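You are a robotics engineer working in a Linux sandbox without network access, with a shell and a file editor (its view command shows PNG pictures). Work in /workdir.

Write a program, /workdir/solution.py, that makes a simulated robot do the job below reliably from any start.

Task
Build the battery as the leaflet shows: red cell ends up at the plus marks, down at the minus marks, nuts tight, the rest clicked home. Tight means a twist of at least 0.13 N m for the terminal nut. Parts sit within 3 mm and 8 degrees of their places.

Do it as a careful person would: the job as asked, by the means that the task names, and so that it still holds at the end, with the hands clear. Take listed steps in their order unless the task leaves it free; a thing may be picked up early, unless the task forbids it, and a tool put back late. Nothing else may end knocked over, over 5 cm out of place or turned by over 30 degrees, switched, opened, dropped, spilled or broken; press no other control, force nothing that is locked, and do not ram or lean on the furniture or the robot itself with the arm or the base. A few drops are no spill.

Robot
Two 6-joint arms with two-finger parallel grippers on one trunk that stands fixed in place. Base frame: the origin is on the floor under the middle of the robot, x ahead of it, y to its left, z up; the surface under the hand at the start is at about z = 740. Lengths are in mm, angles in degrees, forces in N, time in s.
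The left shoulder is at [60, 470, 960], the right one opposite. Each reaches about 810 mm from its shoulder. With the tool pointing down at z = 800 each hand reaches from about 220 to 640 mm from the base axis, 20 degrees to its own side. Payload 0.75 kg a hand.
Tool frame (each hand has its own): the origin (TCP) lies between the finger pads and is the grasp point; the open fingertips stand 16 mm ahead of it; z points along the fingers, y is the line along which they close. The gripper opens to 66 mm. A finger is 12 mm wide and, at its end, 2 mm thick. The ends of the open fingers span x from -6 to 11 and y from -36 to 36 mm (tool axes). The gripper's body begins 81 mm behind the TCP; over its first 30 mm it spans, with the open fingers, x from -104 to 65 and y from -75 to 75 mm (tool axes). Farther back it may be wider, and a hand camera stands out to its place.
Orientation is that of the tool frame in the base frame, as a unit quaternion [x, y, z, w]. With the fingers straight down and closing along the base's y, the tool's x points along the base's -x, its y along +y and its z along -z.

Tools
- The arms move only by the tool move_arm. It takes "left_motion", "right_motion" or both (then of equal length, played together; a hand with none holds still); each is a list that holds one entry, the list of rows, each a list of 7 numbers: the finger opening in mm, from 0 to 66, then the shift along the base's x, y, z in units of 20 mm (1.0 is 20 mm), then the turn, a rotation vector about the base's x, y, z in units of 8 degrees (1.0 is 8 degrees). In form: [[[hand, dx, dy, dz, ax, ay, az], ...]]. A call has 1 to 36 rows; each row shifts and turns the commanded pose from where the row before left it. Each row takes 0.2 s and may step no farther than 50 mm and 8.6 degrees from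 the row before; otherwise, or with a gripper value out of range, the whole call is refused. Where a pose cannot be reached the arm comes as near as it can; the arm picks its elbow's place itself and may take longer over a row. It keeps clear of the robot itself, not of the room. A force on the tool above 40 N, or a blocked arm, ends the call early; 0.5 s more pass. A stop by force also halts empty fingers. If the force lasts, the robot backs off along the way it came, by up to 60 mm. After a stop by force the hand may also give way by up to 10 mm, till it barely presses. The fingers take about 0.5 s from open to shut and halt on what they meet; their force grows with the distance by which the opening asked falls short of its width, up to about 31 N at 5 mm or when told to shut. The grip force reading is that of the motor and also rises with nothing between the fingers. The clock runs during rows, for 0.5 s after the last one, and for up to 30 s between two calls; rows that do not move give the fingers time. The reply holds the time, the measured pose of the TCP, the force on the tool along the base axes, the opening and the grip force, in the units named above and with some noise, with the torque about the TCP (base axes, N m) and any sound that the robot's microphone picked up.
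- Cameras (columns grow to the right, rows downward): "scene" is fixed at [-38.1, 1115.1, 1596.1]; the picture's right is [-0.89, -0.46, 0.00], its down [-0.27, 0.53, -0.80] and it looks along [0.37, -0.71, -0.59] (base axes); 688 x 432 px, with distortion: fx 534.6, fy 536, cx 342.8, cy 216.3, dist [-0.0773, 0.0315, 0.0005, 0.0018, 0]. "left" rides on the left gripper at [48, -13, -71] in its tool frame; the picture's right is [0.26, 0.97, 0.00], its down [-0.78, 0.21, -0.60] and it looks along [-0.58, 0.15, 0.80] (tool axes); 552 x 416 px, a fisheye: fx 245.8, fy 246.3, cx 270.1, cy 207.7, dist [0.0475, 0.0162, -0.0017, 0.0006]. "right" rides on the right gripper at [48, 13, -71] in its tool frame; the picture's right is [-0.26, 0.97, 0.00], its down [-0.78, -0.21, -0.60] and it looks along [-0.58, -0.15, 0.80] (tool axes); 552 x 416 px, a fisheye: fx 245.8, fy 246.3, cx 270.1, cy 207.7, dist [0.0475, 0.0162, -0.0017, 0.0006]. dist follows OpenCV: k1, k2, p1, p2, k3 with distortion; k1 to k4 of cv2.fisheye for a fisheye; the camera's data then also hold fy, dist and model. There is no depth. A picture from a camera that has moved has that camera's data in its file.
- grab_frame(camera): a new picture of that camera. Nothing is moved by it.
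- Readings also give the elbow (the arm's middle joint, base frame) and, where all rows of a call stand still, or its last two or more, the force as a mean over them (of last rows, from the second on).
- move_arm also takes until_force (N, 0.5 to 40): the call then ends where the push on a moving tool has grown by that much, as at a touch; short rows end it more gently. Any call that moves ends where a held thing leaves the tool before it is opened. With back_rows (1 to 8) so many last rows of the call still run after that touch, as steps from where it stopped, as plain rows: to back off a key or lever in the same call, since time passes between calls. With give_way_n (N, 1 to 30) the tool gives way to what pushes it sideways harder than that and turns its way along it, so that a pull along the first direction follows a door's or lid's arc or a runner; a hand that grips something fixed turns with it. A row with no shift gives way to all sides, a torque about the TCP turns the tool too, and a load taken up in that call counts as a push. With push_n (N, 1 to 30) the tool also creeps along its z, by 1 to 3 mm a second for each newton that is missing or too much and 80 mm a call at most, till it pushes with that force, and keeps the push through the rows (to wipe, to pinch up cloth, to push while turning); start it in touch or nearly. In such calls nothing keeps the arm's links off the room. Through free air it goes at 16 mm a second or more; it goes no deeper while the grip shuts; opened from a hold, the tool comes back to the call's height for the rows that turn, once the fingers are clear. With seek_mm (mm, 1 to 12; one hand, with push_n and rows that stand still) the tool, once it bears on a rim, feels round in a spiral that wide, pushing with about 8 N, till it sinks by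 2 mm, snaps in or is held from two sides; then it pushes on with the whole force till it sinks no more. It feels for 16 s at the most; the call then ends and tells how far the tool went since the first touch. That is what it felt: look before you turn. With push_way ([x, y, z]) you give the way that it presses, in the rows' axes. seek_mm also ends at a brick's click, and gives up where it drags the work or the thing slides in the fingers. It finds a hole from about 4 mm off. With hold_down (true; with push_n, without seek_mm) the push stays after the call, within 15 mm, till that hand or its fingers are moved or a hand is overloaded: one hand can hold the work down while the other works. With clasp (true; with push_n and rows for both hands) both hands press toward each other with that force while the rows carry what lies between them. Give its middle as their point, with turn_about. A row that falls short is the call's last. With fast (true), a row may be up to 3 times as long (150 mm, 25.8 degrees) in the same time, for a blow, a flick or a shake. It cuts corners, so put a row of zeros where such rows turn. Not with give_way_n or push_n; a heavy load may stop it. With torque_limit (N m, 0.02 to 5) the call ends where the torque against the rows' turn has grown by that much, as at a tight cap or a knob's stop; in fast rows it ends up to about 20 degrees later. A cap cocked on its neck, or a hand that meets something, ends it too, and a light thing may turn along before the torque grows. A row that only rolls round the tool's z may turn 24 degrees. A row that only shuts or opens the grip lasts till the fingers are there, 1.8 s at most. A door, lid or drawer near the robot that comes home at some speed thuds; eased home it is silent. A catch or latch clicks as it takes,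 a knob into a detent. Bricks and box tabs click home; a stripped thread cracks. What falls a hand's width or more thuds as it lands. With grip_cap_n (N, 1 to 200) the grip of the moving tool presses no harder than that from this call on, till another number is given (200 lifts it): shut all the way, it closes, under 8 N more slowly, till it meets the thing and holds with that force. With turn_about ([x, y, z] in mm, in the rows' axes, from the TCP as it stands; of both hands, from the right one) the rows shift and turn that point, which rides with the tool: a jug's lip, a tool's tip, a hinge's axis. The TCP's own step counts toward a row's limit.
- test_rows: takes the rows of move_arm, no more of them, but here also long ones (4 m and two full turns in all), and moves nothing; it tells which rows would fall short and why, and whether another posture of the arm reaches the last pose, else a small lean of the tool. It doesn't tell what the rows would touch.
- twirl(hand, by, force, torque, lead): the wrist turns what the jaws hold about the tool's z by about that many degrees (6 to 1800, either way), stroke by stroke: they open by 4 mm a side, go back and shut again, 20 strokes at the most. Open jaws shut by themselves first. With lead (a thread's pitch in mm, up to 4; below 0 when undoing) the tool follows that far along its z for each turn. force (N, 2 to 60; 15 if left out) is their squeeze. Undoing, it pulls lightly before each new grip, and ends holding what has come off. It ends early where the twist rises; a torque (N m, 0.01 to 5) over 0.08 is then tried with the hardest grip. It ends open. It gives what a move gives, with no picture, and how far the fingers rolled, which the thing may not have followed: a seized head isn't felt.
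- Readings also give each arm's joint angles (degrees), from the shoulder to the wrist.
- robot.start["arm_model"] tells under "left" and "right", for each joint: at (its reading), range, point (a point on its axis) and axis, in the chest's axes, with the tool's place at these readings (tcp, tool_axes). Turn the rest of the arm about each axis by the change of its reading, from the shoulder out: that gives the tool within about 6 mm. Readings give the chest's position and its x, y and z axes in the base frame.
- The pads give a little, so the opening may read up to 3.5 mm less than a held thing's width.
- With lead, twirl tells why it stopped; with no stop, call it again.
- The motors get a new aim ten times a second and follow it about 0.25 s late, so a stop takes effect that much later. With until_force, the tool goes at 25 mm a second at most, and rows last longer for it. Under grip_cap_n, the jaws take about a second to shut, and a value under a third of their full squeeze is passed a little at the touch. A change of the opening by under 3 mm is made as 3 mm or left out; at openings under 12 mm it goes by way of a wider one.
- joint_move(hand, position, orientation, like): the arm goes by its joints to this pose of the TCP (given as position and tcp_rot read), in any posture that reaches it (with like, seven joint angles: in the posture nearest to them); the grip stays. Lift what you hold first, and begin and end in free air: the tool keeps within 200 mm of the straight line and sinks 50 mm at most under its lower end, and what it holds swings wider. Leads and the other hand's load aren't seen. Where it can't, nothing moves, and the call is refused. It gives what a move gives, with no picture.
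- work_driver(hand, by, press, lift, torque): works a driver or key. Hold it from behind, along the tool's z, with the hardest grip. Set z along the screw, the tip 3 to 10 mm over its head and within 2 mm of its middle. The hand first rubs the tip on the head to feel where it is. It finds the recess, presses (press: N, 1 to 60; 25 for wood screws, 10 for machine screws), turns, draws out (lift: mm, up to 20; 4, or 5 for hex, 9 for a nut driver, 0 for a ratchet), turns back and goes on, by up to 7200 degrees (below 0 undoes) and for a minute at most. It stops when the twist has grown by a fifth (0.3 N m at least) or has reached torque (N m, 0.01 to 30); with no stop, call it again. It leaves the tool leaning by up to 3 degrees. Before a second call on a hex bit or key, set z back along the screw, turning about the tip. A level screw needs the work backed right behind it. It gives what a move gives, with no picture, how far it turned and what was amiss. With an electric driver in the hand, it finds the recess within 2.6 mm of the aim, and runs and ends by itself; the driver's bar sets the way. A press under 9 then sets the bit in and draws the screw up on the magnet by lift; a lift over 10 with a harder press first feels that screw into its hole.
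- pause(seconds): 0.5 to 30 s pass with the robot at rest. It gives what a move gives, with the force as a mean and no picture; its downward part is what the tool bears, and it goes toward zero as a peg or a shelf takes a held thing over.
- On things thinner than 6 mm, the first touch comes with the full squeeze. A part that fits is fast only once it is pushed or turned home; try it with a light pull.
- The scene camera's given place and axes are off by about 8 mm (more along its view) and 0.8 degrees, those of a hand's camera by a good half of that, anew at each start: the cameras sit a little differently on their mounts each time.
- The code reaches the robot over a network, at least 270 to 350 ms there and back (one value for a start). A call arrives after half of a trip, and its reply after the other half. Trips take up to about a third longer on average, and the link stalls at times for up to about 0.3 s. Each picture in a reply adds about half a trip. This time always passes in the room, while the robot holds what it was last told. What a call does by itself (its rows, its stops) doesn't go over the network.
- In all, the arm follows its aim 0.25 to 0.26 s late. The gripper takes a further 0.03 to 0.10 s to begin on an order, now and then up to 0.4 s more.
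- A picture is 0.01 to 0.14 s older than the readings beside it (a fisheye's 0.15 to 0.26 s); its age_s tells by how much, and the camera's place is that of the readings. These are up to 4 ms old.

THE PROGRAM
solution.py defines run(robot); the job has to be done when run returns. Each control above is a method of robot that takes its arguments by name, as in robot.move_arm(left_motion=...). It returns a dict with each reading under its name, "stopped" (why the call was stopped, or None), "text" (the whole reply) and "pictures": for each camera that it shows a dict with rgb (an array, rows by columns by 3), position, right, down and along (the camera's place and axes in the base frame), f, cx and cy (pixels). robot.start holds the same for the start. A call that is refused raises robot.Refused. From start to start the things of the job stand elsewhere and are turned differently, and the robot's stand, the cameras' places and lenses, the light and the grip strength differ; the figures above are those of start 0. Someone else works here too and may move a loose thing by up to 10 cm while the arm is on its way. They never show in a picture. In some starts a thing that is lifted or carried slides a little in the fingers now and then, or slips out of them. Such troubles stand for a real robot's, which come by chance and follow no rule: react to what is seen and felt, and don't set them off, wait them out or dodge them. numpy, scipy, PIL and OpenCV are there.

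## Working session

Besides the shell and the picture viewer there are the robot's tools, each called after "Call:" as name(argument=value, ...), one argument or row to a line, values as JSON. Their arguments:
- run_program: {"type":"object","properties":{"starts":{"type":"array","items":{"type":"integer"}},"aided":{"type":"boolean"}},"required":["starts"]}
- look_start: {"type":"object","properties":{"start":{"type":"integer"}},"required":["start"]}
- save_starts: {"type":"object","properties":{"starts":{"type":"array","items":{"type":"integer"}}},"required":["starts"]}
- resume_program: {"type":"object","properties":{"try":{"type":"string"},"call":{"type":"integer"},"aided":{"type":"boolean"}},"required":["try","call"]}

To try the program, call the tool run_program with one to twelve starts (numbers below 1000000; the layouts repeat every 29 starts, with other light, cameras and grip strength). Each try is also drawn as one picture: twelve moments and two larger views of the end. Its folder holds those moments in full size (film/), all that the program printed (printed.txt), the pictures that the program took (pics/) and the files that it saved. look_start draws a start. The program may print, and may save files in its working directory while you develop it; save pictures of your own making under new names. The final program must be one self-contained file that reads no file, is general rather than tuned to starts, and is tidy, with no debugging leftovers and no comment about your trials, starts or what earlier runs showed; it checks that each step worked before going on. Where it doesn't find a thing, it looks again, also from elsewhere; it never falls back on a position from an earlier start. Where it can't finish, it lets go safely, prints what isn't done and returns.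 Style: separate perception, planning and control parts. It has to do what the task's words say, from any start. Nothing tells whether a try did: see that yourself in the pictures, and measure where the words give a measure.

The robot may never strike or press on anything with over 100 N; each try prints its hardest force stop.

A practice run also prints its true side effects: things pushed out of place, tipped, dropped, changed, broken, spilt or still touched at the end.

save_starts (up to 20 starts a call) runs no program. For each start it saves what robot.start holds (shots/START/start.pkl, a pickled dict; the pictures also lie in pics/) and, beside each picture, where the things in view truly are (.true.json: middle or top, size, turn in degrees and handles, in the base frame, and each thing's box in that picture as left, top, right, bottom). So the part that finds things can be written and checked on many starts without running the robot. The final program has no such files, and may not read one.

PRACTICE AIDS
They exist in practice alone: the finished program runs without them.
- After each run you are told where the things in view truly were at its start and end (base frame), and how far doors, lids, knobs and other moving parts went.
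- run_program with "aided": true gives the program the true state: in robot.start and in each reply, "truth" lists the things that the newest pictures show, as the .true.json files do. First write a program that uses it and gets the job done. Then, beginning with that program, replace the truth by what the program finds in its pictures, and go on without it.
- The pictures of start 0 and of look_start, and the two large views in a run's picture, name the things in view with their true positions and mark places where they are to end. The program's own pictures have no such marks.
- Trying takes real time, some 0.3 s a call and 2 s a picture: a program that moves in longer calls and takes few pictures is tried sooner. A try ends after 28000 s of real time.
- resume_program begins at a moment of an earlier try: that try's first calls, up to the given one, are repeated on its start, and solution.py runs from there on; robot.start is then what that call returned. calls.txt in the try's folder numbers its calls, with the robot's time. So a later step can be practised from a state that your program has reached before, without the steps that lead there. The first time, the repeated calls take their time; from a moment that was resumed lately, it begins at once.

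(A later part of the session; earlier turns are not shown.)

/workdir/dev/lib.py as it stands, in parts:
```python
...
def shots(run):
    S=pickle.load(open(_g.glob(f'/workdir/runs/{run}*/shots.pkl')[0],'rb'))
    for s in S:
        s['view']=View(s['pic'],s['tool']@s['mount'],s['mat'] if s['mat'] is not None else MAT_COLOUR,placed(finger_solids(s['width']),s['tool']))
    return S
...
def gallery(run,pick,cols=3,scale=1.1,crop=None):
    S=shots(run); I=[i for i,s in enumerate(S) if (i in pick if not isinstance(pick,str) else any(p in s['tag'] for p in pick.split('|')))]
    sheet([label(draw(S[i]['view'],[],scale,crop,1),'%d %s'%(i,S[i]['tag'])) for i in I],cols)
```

```bash
cd /workdir; cat src/20_vision.py src/25_hand.py src/30_parts.py
```

```text
# ======================================================================================
# PERCEPTION 1: pictures, colours and edge fitting
# ======================================================================================

MAT_COLOUR = np.array([140.0, 180.0, 155.0], np.float32)

# hue from, hue to, least and most saturation, least and most brightness; the mat sets the white point
COLOURS = {
    "red": (-22, 12, 0.42, 1.1, 0.22, 9),
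    "orange": (13, 36, 0.42, 1.1, 0.22, 9),
    "amber": (28, 52, 0.50, 1.1, 0.25, 9),
    "yellow": (38, 74, 0.42, 1.1, 0.20, 9),
    "green": (112, 154, 0.38, 1.1, 0.14, 9),
    "teal": (160, 196, 0.40, 1.1, 0.14, 9),
    "blue": (203, 245, 0.42, 1.1, 0.18, 9),
    "slate": (200, 290, 0.05, 0.30, 0.33, 0.85),
    "mat": (118, 162, 0.13, 0.36, 0.30, 9),
    "white": (-999, 999, -1, 0.17, 0.66, 9),
    "dark": (-999, 999, -1, 1.1, -1, 0.30),
}


def ramp(x, edge, width):
    return np.clip((x - edge) / width + 0.5, 0, 1)


def hsv_of(rgb):
    flat = np.ascontiguousarray(rgb, np.float32).reshape(-1, 1, 3) / 255.0
    hsv = cv2.cvtColor(flat, cv2.COLOR_RGB2HSV).reshape(rgb.shape)
    return np.where(hsv[..., 0] > 300, hsv[..., 0] - 360, hsv[..., 0]), hsv[..., 1], hsv[..., 2]


def likeness(hsv, colour):
    """How much (0 to 1) each pixel looks like the named colour."""
    hue, sat, val = hsv
    if colour == "cell":
        return np.maximum(likeness(hsv, "red"), likeness(hsv, "teal"))
    h0, h1, s0, s1, v0, v1 = COLOURS[colour]
    return (ramp(hue, h0, 8) * ramp(-hue, -h1, 8) * ramp(sat, s0, 0.14) * ramp(-sat, -s1, 0.1)
            * ramp(val, v0, 0.1) * ramp(-val, -v1, 0.16))


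def mat_colour(rgb):
    """The colour that the green mat has in a raw picture; None if little of it shows."""
    pixels = rgb[::4, ::4].reshape(-1, 3).astype(np.float32) + 1
    logs = np.log(pixels)
    a, b = logs[:, 1] - logs[:, 0], logs[:, 1] - logs[:, 2]
    green = (a + b > 0.17) & (a > 0) & (a < 0.6) & (b > -0.1) & (b < 0.35) & (pixels[:, 1] > 60)
    counts, a_edges, b_edges = np.histogram2d(a[green], b[green], 40, ((0, 0.8), (-0.3, 0.5)))
    i, j = np.unravel_index(cv2.GaussianBlur(counts, (0, 0), 1.2).argmax(), counts.shape)
    mat = green & (np.abs(a - a_edges[i] - 0.01) < 0.06) & (np.abs(b - b_edges[j] - 0.01) < 0.06)
    return np.median(pixels[mat], 0) if mat.mean() > 0.08 else None


class View:
    """A colour-balanced picture, its lens, the camera's pose and the bodies that block its sight."""

    def __init__(self, picture, eye, mat, blinds=()):
        self.eye, self.blinds, self.layers = eye, list(blinds), {}
        self.rgb = cv2.GaussianBlur(picture["rgb"].astype(np.float32) * (MAT_COLOUR / mat), (0, 0), 0.6)
        self.focal = np.array([picture["f"], picture.get("fy", picture["f"])])
        self.centre = np.array([picture["cx"], picture["cy"]])
        self.dist = np.asarray(picture["dist"], float)
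        self.fisheye = picture["model"] == "fisheye"
        self.size = np.array(self.rgb.shape[1::-1])

    def hsv(self):
        return hsv_of(self.rgb)

    def without_picture(self):
        bare = copy.copy(self)
        bare.rgb, bare.hsv, bare.layers = None, None, None
        return bare

    def layer(self, kind):
        """A blurred map that is high on the inner side of edges of this kind."""
        if kind not in self.layers:
            if kind in ("hole", "bright"):
                raw = np.log(self.rgb.sum(-1) + 30) * (-1.2 if kind == "hole" else 2.0)
            else:
                raw = likeness(self.hsv, kind)
            self.layers[kind] = cv2.GaussianBlur(raw.astype(np.float32), (0, 0), 1.2)
        return self.layers[kind]

    def lens(self, p):
        """Pixels of points given in the camera's frame."""
        k = self.dist
        if self.fisheye:
            radial = np.maximum(np.hypot(p[..., 0], p[..., 1]), 1e-9)
            angle = np.arctan2(radial, p[..., 2])
            a2 = np.minimum(angle * angle, 3.0)
            xy = p[..., :2] * (angle * (1 + a2 * (k[0] + a2 * (k[1] + a2 * (k[2] + a2 * k[3])))) / radial)[..., None]
        else:
            x, y = p[..., 0] / p[..., 2], p[..., 1] / p[..., 2]
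            r2 = x * x + y * y
            swell = 1 + r2 * (k[0] + r2 * (k[1] + r2 * k[4]))
            xy = np.stack([x * swell + 2 * k[2] * x * y + k[3] * (r2 + 2 * x * x),
                           y * swell + k[2] * (r2 + 2 * y * y) + 2 * k[3] * x * y], -1)
        return xy * self.focal + self.centre

    def project(self, points):
        return self.lens(carry(inverse(self.eye), points))

    def rays(self, pixels):
        """Unit directions, in the outer frame, of n x 2 pixels."""
        flat = ((np.asarray(pixels, float) - self.centre) / self.focal).reshape(-1, 1, 2)
        undo = cv2.fisheye.undistortPoints if self.fisheye else cv2.undistortPoints
        xy = undo(flat, np.eye(3), self.dist).reshape(-1, 2)
        return unit(np.column_stack([xy, np.ones(len(xy))])) @ self.eye[:3, :3].T

    def on_level(self, pixels, z):
        """Where the rays of these pixels meet the level plane at height z."""
        rays = self.rays(pixels)
        return self.eye[:3, 3] + rays * ((z - self.eye[2, 3]) / np.minimum(rays[:, 2:], -1e-3))

    def inside(self, pixels, border=4):
        within = ((pixels > border) & (pixels < self.size - 1 - border)).all(-1)
        if self.fisheye:
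            within &= np.linalg.norm(pixels - self.size / 2, axis=-1) < 0.505 * self.size[0] - border
        return within

    def sees(self, points, others=(), margin=1.0):
        """Which points lie in the picture with nothing in front of them."""
        seen = self.inside(self.project(points))
        for solid in self.blinds + list(others):
            seen &= ~solid.hides(self.eye[:3, 3], points, margin)
        return seen

    def sample(self, pixels, image=None):
        image = self.rgb if image is None else image
        flat = pixels.reshape(-1, 2).astype(np.float32)
        rows = np.concatenate([flat, np.zeros((-len(flat) % 512, 2), np.float32)]).reshape(-1, 512, 2)
        values = cv2.remap(image, rows, None, cv2.INTER_LINEAR, borderMode=cv2.BORDER_REPLICATE)
        return values.reshape(-1, *image.shape[2:])[:len(flat)].reshape(*pixels.shape[:-1], *image.shape[2:])


class Edges:
    """Points on a body's edges: place, direction along and across (outward), and the kind of contrast.

    A kind is the colour on the inner side; "hole" is darker inside, "bright" lighter inside.
    """

    def __init__(self, points=None, along=None, across=None, kind="any"):
        self.points = np.zeros((0, 3)) if points is None else np.asarray(points, float)
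        self.along = np.broadcast_to(np.zeros(3) if along is None else along, self.points.shape)
        self.across = np.broadcast_to(np.zeros(3) if across is None else across, self.points.shape)
        self.kinds = np.broadcast_to(np.asarray(kind, "U8"), len(self.points))

    def __len__(self):
        return len(self.points)

    def __getitem__(self, keep):
        return Edges(self.points[keep], self.along[keep], self.across[keep], self.kinds[keep])

    def __add__(self, other):
        return Edges(*(np.concatenate([getattr(self, name), getattr(other, name)])
                       for name in ("points", "along", "across", "kinds")))

    def moved(self, frame):
        rot = frame[:3, :3].T
        return Edges(carry(frame, self.points), self.along @ rot, self.across @ rot, self.kinds)

    def unhidden(self, eye, solids, margin=-0.4):
        keep = np.ones(len(self), bool)
        for solid in solids:
            keep &= ~solid.hides(eye, self.points, margin)
        return self[keep]

    def in_picture(self, view):
        """Pixels and outward pixel normals of edges given in the view's outer frame."""
        pixels = view.project(self.points)
        along = unit(view.project(self.points + 0.1 * self.along) - pixels)
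        normals = along[:, ::-1] * [1, -1]
        outward = ((view.project(self.points + 0.1 * self.across) - pixels) * normals).sum(1)
        return pixels, normals * np.where(outward < 0, -1, 1)[:, None]


def line_edges(a, b, across, kind, spacing=2.0):
    a, b = np.asarray(a, float), np.asarray(b, float)
    count = max(2, int(norm(b - a) / spacing))
    shares = (np.arange(count) + 1.0) / (count + 1)
    return Edges(a + shares[:, None] * (b - a), unit(b - a), unit(across), kind)


def ring_edges(centre, radius, kind, count=24, inward=False):
    angles = (np.arange(count) + 0.5) * 2 * np.pi / count
    out = np.column_stack([np.cos(angles), np.sin(angles), np.zeros(count)])
    return Edges(centre + radius * out, np.cross(EZ, out), -out if inward else out, kind)


def frame_edges(xs, ys, z, kind, spacing=2.0):
    """The four sides of a level rectangle."""
    edges = Edges()
    for end, sign in ((0, -1), (1, 1)):
        edges += line_edges([xs[end], ys[0], z], [xs[end], ys[1], z], sign * EX, kind, spacing)
        edges += line_edges([xs[0], ys[end], z], [xs[1], ys[end], z], sign * EY, kind, spacing)
    return edges


def rod_sides(eye, x, y, radius, zs, kind, spacing=2.0):
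    """The two straight outlines of an upright cylinder, as seen from eye."""
    to_eye = np.array([eye[0] - x, eye[1] - y, 0.0])
    edges = Edges()
    if norm(to_eye) > radius * 1.3:
        for sign in (-1, 1):
            out = bearing(heading(to_eye) + sign * math.degrees(math.acos(radius / norm(to_eye))))
            foot = np.array([x, y, 0.0]) + radius * out
            edges += line_edges(foot + zs[0] * EZ, foot + zs[1] * EZ, out, kind, spacing)
    return edges


def rod_rim(eye, centre, radius, up, kind, count=24, near_kind=None):
    """The rim of an upright cylinder's end (up: 1 top, -1 bottom) where it is outline, else as near_kind."""
    ring = ring_edges(np.asarray(centre, float), radius, kind, count)
    facing = (unit(eye - ring.points) * ring.across).sum(1)
    if (eye[2] - centre[2]) * up > 0:
        edges = ring[facing < 0.03]
        if near_kind:
            edges += ring_edges(np.asarray(centre, float), radius, near_kind, count)[facing > 0.12]
        return edges
    return Edges(ring.points, ring.along, ring.across + up * EZ, kind)[facing > 0.03]


def box_edges(eye, xs, ys, zs, kind, crease=None, spacing=2.0):
    """The outline of a box as seen from eye; with crease, also the edges between two visible faces."""
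    limits = np.array([xs, ys, zs], float)
    faces = {(axis, end): (eye[axis] - limits[axis, end]) * (2 * end - 1) for axis in range(3) for end in (0, 1)}
    edges = Edges()
    for first, second in itertools.combinations(faces, 2):
        shown = (faces[first] > 0) + (faces[second] > 0)
        if first[0] == second[0] or not shown or (shown == 2 and not crease):
            continue
        if shown == 2 and min(faces[first], faces[second]) < 0.15 * norm(eye - limits.mean(1)):
            continue
        ends, across = limits.T.copy(), np.zeros(3)
        for axis, end in (first, second):
            ends[:, axis], across[axis] = limits[axis, end], 2 * end - 1
        if shown == 2:
            across[second[0]] = 0
        edges += line_edges(*ends, across, kind if shown == 1 else crease, spacing)
    return edges


def contrast(inner, outer, kinds):
    """How well (0 to 1) the colours on the two sides of each edge suit its kind."""
    suits = np.ones(inner.shape[:-1], np.float32)
    for kind in np.unique(kinds):
        rows = kinds == kind
        if kind in ("hole", "bright"):
            ratio = np.log((outer[rows].sum(-1) + 20) / (inner[rows].sum(-1) + 20))
            suits[rows] = np.clip(ratio / 0.7 if kind == "hole" else -ratio / 0.2, 0, 1)
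        elif kind != "any":
            suits[rows] = np.clip(likeness(hsv_of(inner[rows]), kind) - likeness(hsv_of(outer[rows]), kind), 0, 1)
    return suits


def search_edges(view, pixels, normals, kinds, reach):
    """Along each normal, the offset in pixels of the best suited edge, and how sure it is (0 to 1)."""
    offsets = np.arange(-2 * reach - 4, 2 * reach + 4.5) / 2
    line = pixels[:, None] + offsets[None, :, None] * normals[:, None]
    sideways = (normals[:, ::-1] * [1, -1])[:, None]
    profile = sum(view.sample(line + step * sideways) for step in (-1.2, 0, 1.2)) / 3
    slope = np.linalg.norm(profile[:, 5:-3] - profile[:, 3:-5], axis=-1)
    offsets = offsets[4:-4]
    sure = contrast(profile[:, :-8], profile[:, 8:], kinds) * slope / (slope + 8)
    peak = np.zeros_like(sure, bool)
    peak[:, 1:-1] = (slope[:, 1:-1] >= slope[:, :-2]) & (slope[:, 1:-1] > slope[:, 2:])
    merit = sure * peak * np.sqrt(slope) * np.exp(-0.5 * (offsets / (0.8 * reach + 0.5))**2)
    best = np.clip(merit.argmax(1), 1, len(offsets) - 2)
    rows = np.arange(len(best))
    before, at, after = (slope[rows, best + k] for k in (-1, 0, 1))
    fine = np.clip(0.5 * (before - after) / np.minimum(before - 2 * at + after, -1e-6), -0.5, 0.5)
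    return offsets[best] + 0.5 * fine, (sure * peak)[rows, best]


class Fit:
    """A fitted pose, its covariance in its own frame, and how many of the expected edges were there."""

    def __init__(self, frame, covariance, found, expected, kinds=None):
        self.pose, self.covariance, self.found = frame, covariance, found
        self.support = found / max(expected, 1)
        self.by_kind = kinds or {}

    def good(self, support=0.55, found=12):
        return self.support >= support and self.found >= found


def visible_edges(view, shape, frame, others=()):
    """The edges of a shape at this pose that the view should show, in the shape's own frame."""
    edges = shape(carry(inverse(frame), view.eye[:3, 3]))
    return edges[view.sees(carry(frame, edges.points), others)] if len(edges) else edges


def scan(view, shape, frames, shifts, others=()):
    """Tries each pose at each shift; returns the best score and pose."""
    best = (-1.0, frames[0])
    for frame in frames:
        edges = visible_edges(view, shape, frame, others)
        edges = edges[edges.kinds != "any"]
        if len(edges) < 6:
            continue
        edges = edges[np.linspace(0, len(edges) - 1, min(len(edges), 90)).astype(int)].moved(frame)
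        normals = edges.in_picture(view)[1]
        pixels = view.project(edges.points[None] + shifts[:, None])
        score = np.zeros(len(shifts))
        for kind in np.unique(edges.kinds):
            rows, layer = edges.kinds == kind, view.layer(kind)
            step = (view.sample(pixels[:, rows] - 2.2 * normals[rows], layer)
                    - view.sample(pixels[:, rows] + 2.2 * normals[rows], layer))
            score += np.clip(step, -0.4, 0.8).sum(1) / (len(edges) + 5)
        if score.max() > best[0]:
            best = (float(score.max()), shifted(frame, shifts[score.argmax()]))
    return best


def grid(step, *reaches):
    """Shifts on a regular grid; each reach is a vector out to the grid's border."""
    spans = [np.linspace(-1, 1, 2 * int(math.ceil(norm(reach) / step)) + 1) for reach in reaches]
    return np.array(list(itertools.product(*spans))) @ np.array(reaches, float)


def fit_pose(sights, start, spread, expect=None, reaches=(5, 3, 2), others=()):
    """Moves a body from start until its edges lie on those of the pictures.

    sights lists (view, shape) pairs. spread holds the six deviations, or the covariance, of the
    pose that is expected (start, unless given), in the body's own frame.
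    """
    expect = start if expect is None else expect
    spread = np.asarray(spread, float)
    prior = np.linalg.inv(spread if spread.ndim == 2 else np.diag(spread**2))
    frame, normal = start, prior
    for reach in reaches:
        marks = []
        for view, shape in sights:
            edges = visible_edges(view, shape, frame, others)
            if len(edges):
                pixels, normals = edges.moved(frame).in_picture(view)
                offset, sure = search_edges(view, pixels, normals, edges.kinds, reach)
                marks.append((view, edges, pixels + offset[:, None] * normals, normals, sure * (sure > 0.2)))
        if not marks:
            return Fit(frame, np.linalg.inv(prior), 0, 1)

        def misses(trial):
            return np.concatenate([((view.project(carry(trial, edges.points)) - at) * normals).sum(1)
                                   for view, edges, at, normals, _ in marks])

        sure = np.concatenate([mark[4] for mark in marks])
        miss = misses(frame)
        slopes = np.column_stack([(misses(frame @ nudge(0.05 * axis)) - miss) / 0.05 for axis in np.eye(6)])
        for scale in (0.6, 0.4, 0.3, 0.25):
            weights = sure / (1 + (miss / (scale * reach))**2)**2 / 0.7**2
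            offset = inverse(expect) @ frame
            offset = np.r_[offset[:3, 3], turn_vector(offset[:3, :3])]
            normal = slopes.T @ (weights[:, None] * slopes) + prior
            frame = frame @ nudge(-np.linalg.solve(normal, slopes.T @ (weights * miss) + prior @ offset))
            miss = misses(frame)
    there = (sure > 0) & (np.abs(miss) < 1.2)
    kinds = np.concatenate([mark[1].kinds for mark in marks])
    return Fit(frame, np.linalg.inv(normal), int(there.sum()), len(there),
               {str(kind): float(there[kinds == kind].mean()) for kind in np.unique(kinds)})


# ======================================================================================
# PERCEPTION 2: the gripper and where its camera sits
# ======================================================================================

OPEN = 66.0
FINGER_TIP = 16.0
FINGER_MIDDLE = 3.0

# Corners of one finger in the tool frame: x, distance outward from the gripping face, z
FINGER_BLADE = [(-1.2, 0, 16), (8.6, 0, 16), (-1.2, 2.3, 16), (8.6, 2.3, 16), (17, 4, -25), (17, 20, -25),
                (-16, 20, -25), (-26, 6.5, -52), (-26, 28, -52)]
FINGER_ROOT = [(17, 4, -25), (17, 20, -25), (27, 5, -42), (27, 27, -42), (27, 7, -55), (27, 28, -55),
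               (-26, 6.5, -52), (-26, 28, -52), (-20, 8, -81), (20, 8, -81), (-20, 34, -81), (20, 34, -81)]


def nominal_mount(side):
    """The camera's pose in the tool frame, as the robot reports it."""
    s = SIGN[side]
    u, _, v = np.linalg.svd([[0.256 * s, -0.7757, -0.5769], [0.9667, 0.2055 * s, 0.1528 * s], [0, -0.5968, 0.8024]])
    return pose([48.0, -12.8 * s, -70.9], u @ v)


@functools.cache
def one_finger(sign):
    return [Solid.hull([(x, sign * out, z) for x, out, z in part]) for part in (FINGER_BLADE, FINGER_ROOT)]


def finger_solids(width):
    return [solid for sign in (-1, 1) for solid in placed(one_finger(sign), pose(sign * width / 2 * EY))]


def finger_shape(width):
    edges = Edges()
    for s in (-1, 1):
        y = s * width / 2
        edges += line_edges([-1.15, y, 16], [-23.4, y + s * 6.2, -45], [-1, -0.5 * s, 0], "dark", 3)
        edges += line_edges([0, y, 16], [7.5, y, 16], [0, -0.5 * s, 1], "dark", 1)
        edges += line_edges([8.62, y + s * 2.25, 16], [16.82, y + s * 19.96, -25], [1, 0.3 * s, 0.3], "dark", 2.3)
    return lambda eye: edges


def find_mount(side, shots):
    """The camera's true pose in the tool frame, from (view, opening) pairs of the empty hand; None on failure."""
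    sights = [(view, finger_shape(width)) for view, width in shots]
    for view, _ in sights:
        view.eye, view.blinds = nominal_mount(side), []
    shifts = grid(1.5, 12 * EX, 10 * EY, 15 * EZ)
    fits = [fit_pose(sights, scan(view, shape, [pose()], shifts)[1], [6, 6, 6, 0.4, 0.4, 0.4], pose(), (10, 6, 3, 2))
            for view, shape in sights]
    best = max(fits, key=lambda fit: fit.support)
    return inverse(best.pose) @ nominal_mount(side) if best.good(0.6) else None


# ======================================================================================
# PERCEPTION 3: the parts' shapes
# ======================================================================================

DECK = 39.7
HOLES = [(x, y) for x in (-74.75, -49.0, -20.3, 5.4) for y in (-12.85, 12.85)]
STUDS = (-61.85, -7.45)
STUD_TOP = 92.0
BLOCK_MIDDLE = sum(STUDS) / 2
FUSE_SLOT, BOARD_SLOT, SOCKET, SOCKET_TOP = 37.65, 58.45, 79.55, 50.9
HOUSING = [Solid.box((-91, 91), (-27.5, 27.5), (0, DECK - 1)),
           Solid.box((SOCKET - 4.4, SOCKET + 4.4), (-10, 10), (DECK, SOCKET_TOP))]
HOUSING += [Solid.rod(x, 0, 4.5, (DECK, STUD_TOP)) for x in STUDS]


def housing_shape(eye):
    edges = frame_edges((-91, 91), (-27.5, 27.5), DECK, "any", 5)
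    for x, y in HOLES:
        edges += ring_edges(np.array([x, y, DECK - 0.8]), 10.97, "hole", 20)
    edges += frame_edges((FUSE_SLOT - 1.6, FUSE_SLOT + 1.6), (-12.95, 12.95), DECK - 0.8, "hole", 2.5)
    edges += frame_edges((BOARD_SLOT - 4.3, BOARD_SLOT + 4.3), (-16.4, 16.4), DECK - 0.8, "hole", 2.5)
    edges += box_edges(eye, (SOCKET - 4.4, SOCKET + 4.4), (-9.95, 9.95), (DECK, SOCKET_TOP), "amber", "bright")
    for x, y in itertools.product((-91, 91), (-27.5, 27.5)):
        edges += line_edges([x, y, 4], [x, y, DECK], [np.sign(x), np.sign(y), 0], "any", 5)
    return edges.unhidden(eye, HOUSING)
```

```bash
cd /workdir; cat src/40_calibration.py src/45_survey.py src/60_arm_control.py
```

```text
# ======================================================================================
# PERCEPTION 4: the motors' offsets, found from sightings of the housing
# ======================================================================================

OFFSET_SPREAD = np.array([0.7, 0.7, 0.7, 2.5, 2.5, 2.5])
MODEL_SPREAD = np.array([0.8, 0.8, 0.8, 0.4, 0.4, 0.3])


class Calibration:
    """Kalman filter for both arms' joint offsets and for the housing's x, y and heading on the table."""

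    def __init__(self):
        self.state = np.zeros(15)
        self.covariance = np.diag(np.r_[OFFSET_SPREAD, OFFSET_SPREAD, 0, 0, 0]**2)

    @staticmethod
    def part(side):
        return slice(0, 6) if side == "left" else slice(6, 12)

    def offsets(self, side):
        return self.state[self.part(side)].copy()

    @property
    def housing(self):
        return flat_pose([*self.state[12:14], TABLE], self.state[14])

    def put_housing(self, frame, spread=100.0):
        self.state[12:] = [*frame[:2, 3], heading(frame[:3, 0])]
        self.covariance[12:], self.covariance[:, 12:] = 0, 0
        self.loosen(spread)

    def loosen(self, spread):
        self.covariance[12:, 12:] += np.eye(3) * spread**2

    def update(self, side, motors, seen, covariance):
        """Takes in the housing's pose in the tool frame, seen at these motor readings."""
        def miss(state):
            frame = inverse(flat_pose([*state[12:14], TABLE], state[14]))
            frame = frame @ forward(side, motors + state[self.part(side)]) @ seen
            return np.r_[frame[:3, 3], turn_vector(frame[:3, :3])]

        noise, state = 3 * covariance + np.diag(MODEL_SPREAD**2), self.state
        for _ in range(3):
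            now = miss(state)
            slopes = np.column_stack([(miss(state + 0.01 * axis) - now) / 0.01 for axis in np.eye(15)])
            gain = self.covariance @ slopes.T @ np.linalg.inv(slopes @ self.covariance @ slopes.T + noise)
            state = self.state - gain @ (now + slopes @ (self.state - state))
        self.state, self.covariance = state, self.covariance - gain @ slopes @ self.covariance
# ======================================================================================
# PERCEPTION 5: what lies where on the table, and where there is room
# ======================================================================================

TABLE_X, TABLE_Y = (185.0, 800.0), (-640.0, 680.0)
TALLEST = 110
# Nothing of a colour stands higher than this above the table
COLOUR_HEIGHTS = {"teal": 76, "red": 76, "green": 46, "yellow": 38, "blue": 33, "orange": 26, "white": 16, "mat": 0}
Blob = collections.namedtuple("Blob", "colour pixel size on_mat whole")


class Glance:
    """What is kept of a picture: its coloured blobs and, for each pixel, how high the thing there can be."""

    def __init__(self, view):
        masks = {colour: (likeness(view.hsv, colour) > 0.5).astype(np.uint8) for colour in [*COLOUR_HEIGHTS, "slate"]}
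        heights = np.full(view.rgb.shape[:2], TALLEST, np.uint8)
        for colour, height in COLOUR_HEIGHTS.items():
            heights[masks[colour] > 0] = height
        self.heights = cv2.dilate(cv2.medianBlur(heights, 5), np.ones((3, 3), np.uint8))
        hidden = cv2.morphologyEx((view.hsv[2] < 0.24).astype(np.uint8), cv2.MORPH_OPEN, np.ones((13, 13), np.uint8))
        self.blobs = [blob for colour, mask in masks.items() if colour not in ("white", "mat")
                      for blob in self.find_blobs(colour, mask, masks["mat"], hidden)]
        self.view = view.without_picture()

    @staticmethod
    def find_blobs(colour, mask, mat, hidden):
        if colour == "slate":
            mask = cv2.morphologyEx(mask, cv2.MORPH_OPEN, np.ones((2, 2), np.uint8))
        joined = cv2.morphologyEx(mask, cv2.MORPH_CLOSE, np.ones((5, 5) if colour == "slate" else (3, 3), np.uint8))
        count, labels, stats, middles = cv2.connectedComponentsWithStats(joined)
        for label in range(1, count):
            x, y, w, h, size = stats[label]
            if size >= 14:
                window = np.s_[max(y - 6, 0):y + h + 6, max(x - 6, 0):x + w + 6]
                blob = (labels[window] == label).astype(np.uint8)
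                rim = cv2.dilate(blob, np.ones((11, 11), np.uint8)) > blob
                cut = min(x, y) < 2 or x + w > mask.shape[1] - 2 or y + h > mask.shape[0] - 2
                yield Blob(colour, middles[label], size, mat[window][rim].mean() > 0.1,
                           not cut and hidden[window][rim].mean() < 0.06)

    def shows_free(self, points):
        pixels = self.view.project(points)
        columns, rows = np.clip(np.round(pixels).astype(int), 0, self.view.size - 1).T
        return self.view.inside(pixels) & (points[:, 2] - TABLE > self.heights[rows, columns])

    def spots(self, mark):
        """Each blob that suits a mark, with its place and the uncertainty of that."""
        colour, least, most, height = mark
        for blob in self.blobs:
            if blob.colour == colour:
                at = self.view.on_level([blob.pixel], TABLE + height)[0]
                ray = at - self.view.eye[:3, 3]
                area = blob.size * (norm(ray) / self.view.focal[0])**2
                if (TABLE_X[0] < at[0] < TABLE_X[1] and TABLE_Y[0] < at[1] < TABLE_Y[1] and -ray[2] > 0.45 * norm(ray)
                        and least * (1 if blob.whole else 0.4) < area < most):
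                    yield blob, at, (4 + 0.02 * norm(ray)**2 / -ray[2] + 0.1 * math.sqrt(area)) * (1 if blob.whole else 2)


class Table:
    """All glances at the table so far."""

    def __init__(self):
        self.glances = []

    def add(self, view):
        self.glances.append(Glance(view))

    def free(self, points):
        """Which points some picture shows to be in free air."""
        free = points[:, 2] - TABLE > TALLEST
        for glance in reversed(self.glances):
            if free.all():
                break
            free[~free] = glance.shows_free(points[~free])
        return free

    def candidates(self, marks):
        """Places where a thing with one of these marks seems to lie, with how well the pictures agree on it."""
        found = []
        for rank, mark in enumerate(marks):
            spots = sorted(((spread, index, blob, at) for index, glance in enumerate(self.glances)
                            for blob, at, spread in glance.spots(mark)), key=lambda spot: spot[0])
            while spots:
                near = [norm(at - spots[0][3]) < spots[0][0] + spread for spread, _, _, at in spots]
                group = list(itertools.compress(spots, near))
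                spots = [spot for spot, taken in zip(spots, near) if not taken]
                at = np.average([spot[3] for spot in group], 0, [spot[0]**-2 for spot in group])
                seen = {spot[1] for spot in group}
                against = [index for index, glance in enumerate(self.glances)
                           if index not in seen and glance.shows_free(at[None] - mark[3] * 0.4 * EZ)[0]]
                votes = min(len(seen), 3) + any(spot[2].on_mat for spot in group) - 1.5 * rank
                found.append((votes - min(len(against), 3), at))
        return sorted(found, key=lambda candidate: -candidate[0])

    def forget(self, marks, at, radius):
        for glance, mark in itertools.product(self.glances, marks):
            gone = [id(blob) for blob, place, spread in glance.spots(mark) if norm((place - at)[:2]) < radius + spread]
            glance.blobs = [blob for blob in glance.blobs if id(blob) not in gone]
# ======================================================================================
# CONTROL 1: the arms
# ======================================================================================

ROW_SHIFT, ROW_TURN, MOST_ROWS = 20.0, 8.0, 36
LIGHT_JOINTS = [0, 3, 4, 5]


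def give_of(side, q):
    """How far each joint's command lies from its reading at rest (sag), and the friction around that."""
    load = max(0.0, (norm(arm_frames(side, q)[1][3, :2] - SHOULDER[side][:2]) - 110) / 285)
    return np.array([0, -load, -0.38, 0, -0.1, 0]), np.array([0.24, 0.2 + 0.34 * load, 0.36, 0.12, 0.1, 0.16])


class Trouble(Exception):
    """A step did not work."""


class Arm:
    """One arm. Poses given to it and taken from it are true ones: the motors' offsets are allowed for.

    Each joint rests short of its command by its sag and, against the way it last went, by its friction.
    """

    def __init__(self, rig, side):
        self.rig, self.side = rig, side
        self.mount, self.mat = nominal_mount(side), None
        self.offsets, self.bias = np.zeros(6), np.zeros(6)
        self.opening = OPEN
        self.read(rig.reply)
        self.aim = self.reading

    def read(self, reply):
        def value(name):
            return np.array(reply[f"{self.side}_{name}"], float)

        self.reading = pose(value("position"), Rotation.from_quat(value("tcp_rot")).as_matrix())
        flip = -SIGN[self.side]
        told = value("joint angles")[[0, 1, 3, 4, 5, 6]] * [flip, 1, 1, flip, 1, flip]
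        solved = joints_for(self.side, self.reading, told)
        self.motors = told if solved is None or np.abs(solved - told).max() > 1.5 else solved
        self.width = float(value("grip_width"))
        self.force = value("mean force" if f"{self.side}_mean force" in reply else "force")
        self.moment = value("moment")

    @property
    def joints(self):
        return self.motors + self.offsets

    @property
    def tool(self):
        return forward(self.side, self.joints)

    def lead(self):
        """By how much each joint's command lies beyond its reading, less the sag."""
        commanded = joints_for(self.side, self.aim, self.motors)
        if commanded is None:
            return np.zeros(6)
        return commanded - self.motors - give_of(self.side, self.joints)[0] - self.bias

    def commands(self, path, exact):
        """Commanded poses that make the joints follow a path in spite of sag and friction.

        The motors ignore a very short last step, so an exact path ends with a swing of the
        command that stays within the shoulder's friction.
        """
        last, aims = self.joints, []
        way = np.clip(self.lead() / give_of(self.side, last)[1], -1, 1)
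        for q in path:
            moving = np.abs(q - last) > 0.05
            way, last = np.where(moving, np.sign(q - last), way), np.where(moving, q, last)
            sag, friction = give_of(self.side, q)
            aims.append(q - self.offsets + sag + self.bias + way * friction)
        if exact:
            aims.insert(-1, aims[-1] - np.eye(6)[1] * math.copysign(2 * friction[1], way[1]))
            aims.insert(-2, aims[-1])
        return [forward(self.side, q) for q in aims]

    def rows(self, poses, still):
        rows, last = [], self.aim
        for frame in poses:
            shift, spin = gap(last, frame)
            count = max(1, math.ceil(norm(shift) / 49), math.ceil(norm(spin) / 8.5))
            rows += [[self.opening, *(shift / count / ROW_SHIFT), *(spin / count / ROW_TURN)]] * count
            last = frame
        rows += [[self.opening] + [0] * 6] * still
        return [[float(x) for x in row] for row in rows]

    def send(self, poses, still=0, **options):
        """Plays the commanded poses; tells whether they all ran."""
        rows = self.rows(poses, still)
        calls = math.ceil(len(rows) / MOST_ROWS)
        for part in np.array_split(np.array(rows), calls):
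            reply = self.rig.call("move_arm", **{f"{self.side}_motion": [part.tolist()]}, **options)
            if reply["stopped"] or "out of reach" in reply["text"]:
                self.aim = self.reading
                return False
        self.aim = poses[-1] if poses else self.aim
        return True

    def follow(self, path, free=True, still=0, **options):
        """Goes along a joint path; in free air it learns from where the joints come to rest."""
        done = self.send(self.commands(path, free), still, **options)
        if done and free:
            lead, friction = self.lead(), give_of(self.side, self.joints)[1]
            self.bias += lead - np.clip(lead, -friction, friction)
        return done

    def line_to(self, target, step=30.0):
        path = straight_path(self.side, self.joints, target, step)
        if path is None:
            raise Trouble(f"the {self.side} arm cannot reach its aim")
        return path

    def settle(self, target, within=0.5, point=(0, 0, 0), way=-EZ, tries=6):
        """Goes straight to a pose in free air, and puts a point of the tool exactly on its line along way."""
        across = np.eye(3) - 0.8 * np.outer(way, way)
        for attempt in range(tries):
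            tool = self.tool
            off, spin = carry(target, point) - carry(tool, point), gap(tool, target)[1]
            if norm(across @ off) < within and norm(spin) < 0.5 + within:
                break
            if norm(off) > 2.5 or norm(spin) > 0.5 + within or not attempt:
                path = self.line_to(target)
            else:
                slopes = jacobian(self.side, self.joints)[:, LIGHT_JOINTS]
                slopes[:3] += np.radians(np.cross(slopes[3:].T, tool[:3, :3] @ point)).T
                rows = np.vstack([across @ slopes[:3], 0.5 * slopes[3:], np.diag([4.0, 0.3, 0.3, 0.3])])
                path = [self.joints]
                path[0][LIGHT_JOINTS] += np.linalg.lstsq(rows, np.r_[across @ off, 0.5 * spin, np.zeros(4)], None)[0]
            if not self.follow(path):
                return False
        return True

    def grip(self, opening, **options):
        self.opening = float(np.clip(opening, 0, OPEN))
        self.send([], 1, **options)
        return self.width

    def look(self, blinds=True):
        picture = self.rig.robot.grab_frame(camera=self.side)["pictures"][self.side]
        mat = mat_colour(picture["rgb"])
        if mat is not None:
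            self.mat = mat if self.mat is None else 0.7 * self.mat + 0.3 * mat
        tool = self.tool
        return View(picture, tool @ self.mount, MAT_COLOUR if self.mat is None else self.mat,
                    placed(finger_solids(self.width), tool) if blinds else ())

    def sync(self):
        """Sets the commanded pose to a known one: the present reading."""
        frame = self.reading
        self.rig.call("joint_move", hand=self.side, position=frame[:3, 3].tolist(),
                      orientation=Rotation.from_matrix(frame[:3, :3]).as_quat().tolist())
        self.aim = frame

    def calibrate(self):
        shots = []
        for opening in (22, 45, OPEN):
            self.opening = opening
            self.send([], 3)
            shots.append((self.look(), self.width))
        mount = find_mount(self.side, shots)
        if mount is not None:
            self.mount = mount
        return mount is not None


class Rig:
    """The robot with its two arms and its last reply."""

    def __init__(self, robot):
        self.robot, self.reply = robot, robot.start
        self.arms = {side: Arm(self, side) for side in SIDES}

    def call(self, name, **arguments):
        self.reply = getattr(self.robot, name)(**arguments)
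        for arm in self.arms.values():
            arm.read(self.reply)
        return self.reply
```

```bash
cd /workdir; cat dev/lib.py dev/ex.py; cat solution.py; ls runs; ls runs/016*
```

```text
"""all of src/ in one namespace, for development"""
import glob as _g, pickle, json, time, sys
for _f in sorted(_g.glob('/workdir/src/*.py')):
    exec(compile(open(_f).read(),_f,'exec'))
np.set_printoptions(precision=2,suppress=True,linewidth=170)
def read_pose(o,h): return pose(o[h+'_position'],Rotation.from_quat(o[h+'_tcp_rot']).as_matrix())
def pic_pose(p):
    u,_,v=np.linalg.svd(np.column_stack([p['right'],p['down'],p['along']])); return pose(p['position'],u@v)
def draw(view,sets,scale=2,crop=None,gamma=.8):
    im=(255*np.clip(view.rgb/255,0,1)**gamma).astype(np.uint8)
    im=cv2.resize(im,None,fx=scale,fy=scale,interpolation=cv2.INTER_CUBIC)
    for uv,col in sets:
        for u in uv:
            if np.isfinite(u).all() and abs(u).max()<5000: cv2.circle(im,tuple(int(round(x)) for x in ((u+.5)*scale-.5)*8),9,col,-1,cv2.LINE_AA,3)
    if crop is not None:
        x0,y0,x1,y1=[int(c*scale) for c in crop]; im=im[max(y0,0):y1,max(x0,0):x1]
    return im
def sheet(ims,cols=2,out='/workdir/tmp/a.png'):
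    h=max(i.shape[0] for i in ims); w=max(i.shape[1] for i in ims)
    W=np.zeros((h*((len(ims)+cols-1)//cols),w*min(cols,len(ims)),3),np.uint8)
    for k,i in enumerate(ims): W[k//cols*h:k//cols*h+i.shape[0],k%cols*w:k%cols*w+i.shape[1]]=i
    cv2.imwrite(out,W[...,::-1])
PAL=[(220,0,0),(0,150,0),(0,0,230),(200,140,0),(170,0,200),(0,160,170),(90,90,90)]
def plot(series,w=320,h=300,title='',bold=None):
    """series: list of (x,y)"""
    im=np.full((h,w,3),255,np.uint8)
    X=np.concatenate([s[0] for s in series]); Y=np.concatenate([s[1] for s in series])
    x0,x1,y0,y1=np.nanmin(X),np.nanmax(X)+1e-6,np.nanmin(Y),np.nanmax(Y)+1e-6
    f=lambda x,y:(int(35+(x-x0)/(x1-x0)*(w-45)),int(h-20-(y-y0)/(y1-y0)*(h-40)))
    def ticks(a,b):
        st=min([s for s in (.1,.2,.5,1,2,5,10,20,50,100,200,500) if (b-a)/s<8] or [1000]); return np.arange(np.ceil(a/st)*st,b,st)
    for t in ticks(x0,x1): cv2.line(im,f(t,y0),f(t,y1),(220,220,220)); cv2.putText(im,'%g'%round(t,2),(f(t,y0)[0]-8,h-5),0,.38,(0,0,0))
    for t in ticks(y0,y1): cv2.line(im,f(x0,t),f(x1,t),(220,220,220)); cv2.putText(im,'%g'%round(t,2),(2,f(x0,t)[1]+4),0,.38,(0,0,0))
    for k,(x,y) in enumerate(series):
        P=[f(a,b) for a,b in zip(x,y) if np.isfinite(a+b)]
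        cv2.polylines(im,[np.array(P)],False,PAL[k%7],2 if k==bold else 1,cv2.LINE_AA)
        for p in P: cv2.circle(im,p,2 if k==bold else 1,PAL[k%7],-1)
    cv2.putText(im,title,(40,12),0,.45,(0,0,0)); return im
def shots(run):
    S=pickle.load(open(_g.glob(f'/workdir/runs/{run}*/shots.pkl')[0],'rb'))
    for s in S:
        s['view']=View(s['pic'],s['tool']@s['mount'],s['mat'] if s['mat'] is not None else MAT_COLOUR,placed(finger_solids(s['width']),s['tool']))
    return S
def label(im,t):
    im=im.copy(); cv2.putText(im,str(t),(4,14),0,.5,(255,0,255),1,cv2.LINE_AA); return im
def gallery(run,pick,cols=3,scale=1.1,crop=None):
    S=shots(run); I=[i for i,s in enumerate(S) if (i in pick if not isinstance(pick,str) else any(p in s['tag'] for p in pick.split('|')))]
    sheet([label(draw(S[i]['view'],[],scale,crop,1),'%d %s'%(i,S[i]['tag'])) for i in I],cols)
"""logging for experiments"""
from lib import *
import lib
def extra(o):
    return [l for l in o['text'].split('\n') if not l.startswith(('left_','right_','chest','t:','left joints','right joints'))]
class Spy:
    def __init__(s,robot,verbose=False):
        s.r=robot; s.start=robot.start; s.Refused=robot.Refused; s.n=0; s.verbose=verbose; s.pics=0; s.t0=time.time(); s.truth=robot.start.get('truth')
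    def __getattr__(s,name):
        f=getattr(s.r,name)
        def g(**k):
            o=f(**k); s.n+=1
            if 'truth' in o: s.truth=o['truth']
            if name=='grab_frame': s.pics+=1; s.last_pic=o['pictures']
            elif extra(o) or o['stopped'] or s.verbose: print('   #%d'%s.n,name,o.get('t'),o['stopped'],extra(o))
            return o
        return g
def begin(robot):
    sys.stdout=open('log.txt','w',buffering=1); return Spy(robot)
def go(arm,T,step=40):
    return arm.follow(joint_path(arm.side,arm.joints,joints_for(arm.side,T),step))
def Rz(a): return turn(EZ*a)
def Ry(a): return turn(EY*a)
def Rx(a): return turn(EX*a)
def show(arm,T=None,tag=''):
    e=gap(T,arm.tool) if T is not None else ''
    print(tag,arm.side[0],'p',arm.tool[:3,3].round(1),*e,'F',arm.force,'M',arm.moment,'w',arm.width,'lead',arm.lead())
def truth(r,name): return [t for t in r.start['truth'] if t['name']==name] if isinstance(r.start['truth'],list) else [t for t in r.start['truth']['things'] if t['name']==name]
def aim_at(arm,target,dist,R,off=12):
    a=np.radians(36-off); ray=R@unit([-np.sin(a),0.1*SIGN[arm.side],np.cos(a)])
    return pose(np.array(target)-ray*dist-R@arm.mount[:3,3],R)
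SHOTS=[]
def shot(arm,tag):
    v=arm.look(); SHOTS.append(dict(tag=tag,side=arm.side,pic=arm.rig.robot.last_pic[arm.side],tool=arm.tool,mount=arm.mount,mat=arm.mat,width=arm.width,motors=arm.motors,truth=arm.rig.robot.truth,n=arm.rig.robot.n)); return v
def save(): pickle.dump(SHOTS,open('shots.pkl','wb'))
def see_housing(arm,cal,wide=False,tag='h',shape=None):
    shape=shape or housing_shape
    v=shot(arm,tag); H=cal.housing
    if wide:
        sc,H=scan(v,shape,[H@flat_pose([0,0,dz],a) for a in (-6,-3,0,3,6) for dz in (-8,0,8)],grid(2.5,35*EX,35*EY))
    f=fit_pose([(v,shape)],H,[10,10,10,3,3,4] if wide else [3,3,2,1,1,2],reaches=(8,5,3,2))
    e=inverse(cal.housing)@f.pose
    if f.good(.45):
        seen=inverse(arm.tool)@f.pose
        cal.update(arm.side,arm.motors,seen,f.covariance); arm.offsets=cal.offsets(arm.side); f.pose=arm.tool@seen
    print('  housing',arm.side,'sup %.2f'%f.support,f.found,'res',e[:3,3],turn_vector(e[:3,:3]),'off',arm.offsets,'H',cal.state[12:])
    return f
def calibrate(arm,cal,n=3):
    H=cal.housing; c=carry(H,[0,0,DECK]); hd=heading(c-SHOULDER[arm.side])
    for k,(roll,dist) in enumerate([(0,210),(70,190),(-70,190)][:n]):
        for lean in (0,10,20,30,40):
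            T=aim_at(arm,c,dist,Rz(hd)@Ry(-lean)@DOWN@Rz(roll)); q=joints_for(arm.side,T)
            if within_limits(q) and q[2]>35 and T[2,3]>865: break
        else: continue
        go(arm,T); see_housing(arm,cal,True)
def park(arm): go(arm,pose([330,400*SIGN[arm.side],960],DOWN))
def setup(robot):
    r=begin(robot); rig=Rig(r); L,R=rig.arms['left'],rig.arms['right']
    for a in (R,L): a.sync(); park(a); a.calibrate()
    cal=Calibration(); t=truth(r,'battery housing')[0]; cal.put_housing(flat_pose(t['centre'],t['yaw']),.5)
    for a in (R,L): calibrate(a,cal); park(a)
    return r,rig,L,R,cal
def tip(p,R,back=0):
    """tool pose with the fingertip middle (back mm behind the tip) at p"""
    return pose(np.array(p,float)-R@[3.7,0,16-back],R)
def best_yaw(arm,R): return min((R,R@Rz(180)),key=lambda R:abs(wrap(heading(-R[:,0])-heading(arm.tool[:3,3]-SHOULDER[arm.side]))))
def hop(arm,T,z=900):
    t=arm.tool
    if t[2,3]<z-5: arm.follow(arm.line_to(shifted(t,(z-t[2,3])*EZ)))
    go(arm,shifted(T,max(z-T[2,3],0)*EZ))
def state(r,*names):
    r.grab_frame(camera='scene')
    for t in r.truth:
        if any(n in t['name'] for n in names): print('   truth',t['name'],t['centre'],t['yaw'],t['tilt'])
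MARKS={'cell':[('red',200,700,70),('teal',600,1700,12)],'spacer':[('yellow',1500,7000,12)],'disc':[('orange',750,2000,4)],'nut':[('yellow',170,560,12)],'cover':[('blue',3500,11000,24)],
 'fuse':[('orange',330,900,6)],'board':[('green',120,1400,32)],'cap':[('red',200,800,11)],'housing':[('slate',4000,22000,30)]}
def survey(arm,table):
    s=SIGN[arm.side]
    for x,y,lean in ((300,470,0),(300,260,0),(300,40,0),(520,40,25),(560,250,15),(560,470,10)):
        p=np.array([x,s*y,985]); hd=heading(p-SHOULDER[arm.side])
        go(arm,pose(p,Rz(hd)@Ry(-lean)@DOWN@Rz(0 if x<400 else 150*s))); table.add(shot(arm,'survey'))
def closeups(arm,c,tag,dist=135,views=((0,0),(100,0),(-100,0),(0,35),(160,35))):
    hd=heading(c-SHOULDER[arm.side])
    for roll,l0 in views:
        for lean in (l0,l0+10,l0+20,l0+30):
            T=aim_at(arm,c,dist,Rz(hd)@Ry(-lean)@DOWN@Rz(roll),18); q=joints_for(arm.side,T)
            if within_limits(q) and q[2]>32: break
        else: continue
        T[2,3]=max(T[2,3],TABLE+62)
        hop(arm,T,860); arm.follow(arm.line_to(T)); shot(arm,tag)
import sys; sys.path.insert(0,'/workdir/dev')
from ex import *
def run(robot):
  try:
    r,rig,L,R,cal=setup(robot); table=Table()
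    for a in (L,R): survey(a,table); park(a)
    C={k:table.candidates(m) for k,m in MARKS.items()}
    for k in C: print(k,[(v,p.round().astype(int).tolist()[:2]) for v,p in C[k][:11]])
    for k in ('fuse','cap','board','nut','disc','cover'):
        c=min((p for v,p in C[k][:2] if v>=C[k][0][0]-.5),key=lambda p:norm(p-SHOULDER['right'])); closeups(R,c,k,135 if k!='cover' else 170)
    hop(R,R.tool); park(R)
    closeups(L,C['spacer'][0][1],'spacer',170); hop(L,L.tool)
  finally: save()
002_start1
004_start0
005_start0
006_start0
007_start15
007_start19
007_start48
007_start77
008_start19
009_start0
009_start19
010_start0
010_start11
010_start5
011_start5
012_start5
013_start5
014_start5
015_start24
016_start13
calls.txt
film
film.png
log.txt
pics
printed.txt
shots.pkl
solution.py
```

```bash
cd /workdir/dev; python -c "
from lib import *
S=shots('016')
for i,s in enumerate(S): print(i,s['tag'],s['side'],s['tool'][:3,3].round(), end=' | ')
print()
for t in S[-1]['truth']: print(t)
gallery('016',[18,19,20,21,22,23],3,1.15)
"
```

```text
0 h right [421.  73. 870.] | 1 h left [453. 170. 903.] | 2 h left [494. 181. 884.] | 3 h left [464. 131. 883.] | 4 survey left [299. 472. 986.] | 5 survey left [301. 261. 985.] | 6 survey left [299.  38. 991.] | 7 survey left [519.  37. 983.] | 8 survey left [559. 250. 981.] | 9 survey left [559. 472. 984.] | 10 survey right [ 300. -470.  985.] | 11 survey right [ 301. -260.  987.] | 12 survey right [300. -40. 985.] | 13 survey right [521. -39. 984.] | 14 survey right [ 559. -250.  982.] | 15 survey right [ 559. -471.  985.] | 16 fuse right [258. -96. 809.] | 17 fuse right [259. -95. 811.] | 18 fuse right [260. -97. 810.] | 19 cap right [ 621. -106.  802.] | 20 cap right [ 623. -104.  806.] | 21 cap right [ 622. -107.  803.] | 22 cap right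 [ 618. -107.  802.] | 23 cap right [ 619. -109.  803.] | 24 board right [ 533. -169.  840.] | 25 board right [ 531. -169.  834.] | 26 board right [ 534. -172.  835.] | 27 board right [ 502. -187.  827.] | 28 board right [ 505. -189.  829.] | 29 nut right [390. -71. 814.] | 30 nut right [394. -73. 816.] | 31 nut right [393. -74. 818.] | 32 nut right [368. -99. 804.] | 33 nut right [ 372. -100.  806.] | 34 disc right [ 661. -264.  804.] | 35 disc right [ 661. -265.  802.] | 36 disc right [ 663. -266.  806.] | 37 disc right [ 648. -267.  803.] | 38 disc right [ 649. -270.  803.] | 39 cover right [ 415. -301.  860.] | 40 cover right [ 431. -288.  860.] | 41 cover right [ 432. -313.  860.] | 42 cover right [ 366. -321.  837.] | 43 cover right [ 388. -320.  849.] | 44 spacer left [597. 420. 841.] | 45 spacer left [606. 427. 846.] | 46 spacer left [606. 414. 845.] | 47 spacer left [546. 426. 827.] | 48 spacer left [556. 427. 831.] | 
{'name': 'battery housing', 'centre': [487.0, 151.0, 786.0], 'size': [182.0, 55.0, 92.0], 'yaw': -15.0, 'tilt': 0, 'foot_top_z': [740.0, 832.0]}
{'name': 'battery cell', 'centre': [260.0, 407.0, 775.0], 'size': [21.0, 21.0, 70.0], 'yaw': -127.0, 'tilt': 0, 'foot_top_z': [740.0, 810.0]}
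{'name': 'battery cell', 'centre': [336.0, 426.0, 775.0], 'size': [21.0, 21.0, 70.0], 'yaw': -75.0, 'tilt': 0, 'foot_top_z': [740.0, 810.0]}
{'name': 'battery cell', 'centre': [354.0, 383.0, 775.0], 'size': [21.0, 21.0, 70.0], 'yaw': 25.0, 'tilt': 0, 'foot_top_z': [740.0, 810.0]}
{'name': 'battery cell', 'centre': [341.0, 207.0, 775.0], 'size': [21.0, 21.0, 70.0], 'yaw': 156.0, 'tilt': 0, 'foot_top_z': [740.0, 810.0]}
{'name': 'battery cell', 'centre': [455.0, 518.0, 775.0], 'size': [21.0, 21.0, 70.0], 'yaw': -70.0, 'tilt': 0, 'foot_top_z': [740.0, 810.0]}
{'name': 'battery cell', 'centre': [496.0, 400.0, 779.0], 'size': [21.0, 21.0, 70.0], 'yaw': -90.0, 'tilt': 0, 'foot_top_z': [744.0, 814.0]}
{'name': 'battery cell', 'centre': [496.0, 350.0, 779.0], 'size': [21.0, 21.0, 70.0], 'yaw': -90.0, 'tilt': 0, 'foot_top_z': [744.0, 814.0]}
{'name': 'battery cell', 'centre': [485.0, 244.0, 775.0], 'size': [21.0, 21.0, 70.0], 'yaw': 91.0, 'tilt': 0, 'foot_top_z': [740.0, 810.0]}
{'name': 'cell spacer', 'centre': [603.0, 419.0, 758.0], 'size': [112.0, 55.0, 13.0], 'yaw': 129.0, 'tilt': 11, 'foot_top_z': [740.0, 776.0]}
{'name': 'copper contact disc', 'centre': [686.0, -263.0, 746.0], 'size': [45.0, 45.0, 11.0], 'yaw': 156.0, 'tilt': 0, 'foot_top_z': [740.0, 751.0]}
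{'name': 'copper contact disc', 'centre': [597.0, 52.0, 746.0], 'size': [45.0, 45.0, 11.0], 'yaw': 113.0, 'tilt': 0, 'foot_top_z': [740.0, 751.0]}
{'name': 'terminal nut', 'centre': [361.0, -29.0, 747.0], 'size': [19.0, 19.0, 14.0], 'yaw': -62.0, 'tilt': 0, 'foot_top_z': [740.0, 754.0]}
{'name': 'terminal nut', 'centre': [393.0, -74.0, 747.0], 'size': [19.0, 19.0, 14.0], 'yaw': 52.0, 'tilt': 0, 'foot_top_z': [740.0, 754.0]}
{'name': 'battery cover', 'centre': [427.0, -308.0, 755.0], 'size': [112.0, 55.0, 30.0], 'yaw': 174.0, 'tilt': 0, 'foot_top_z': [740.0, 770.0]}
{'name': 'balance board', 'centre': [535.0, -176.0, 762.0], 'size': [8.0, 32.0, 42.0], 'yaw': -80.0, 'tilt': 0, 'foot_top_z': [741.0, 783.0]}
```

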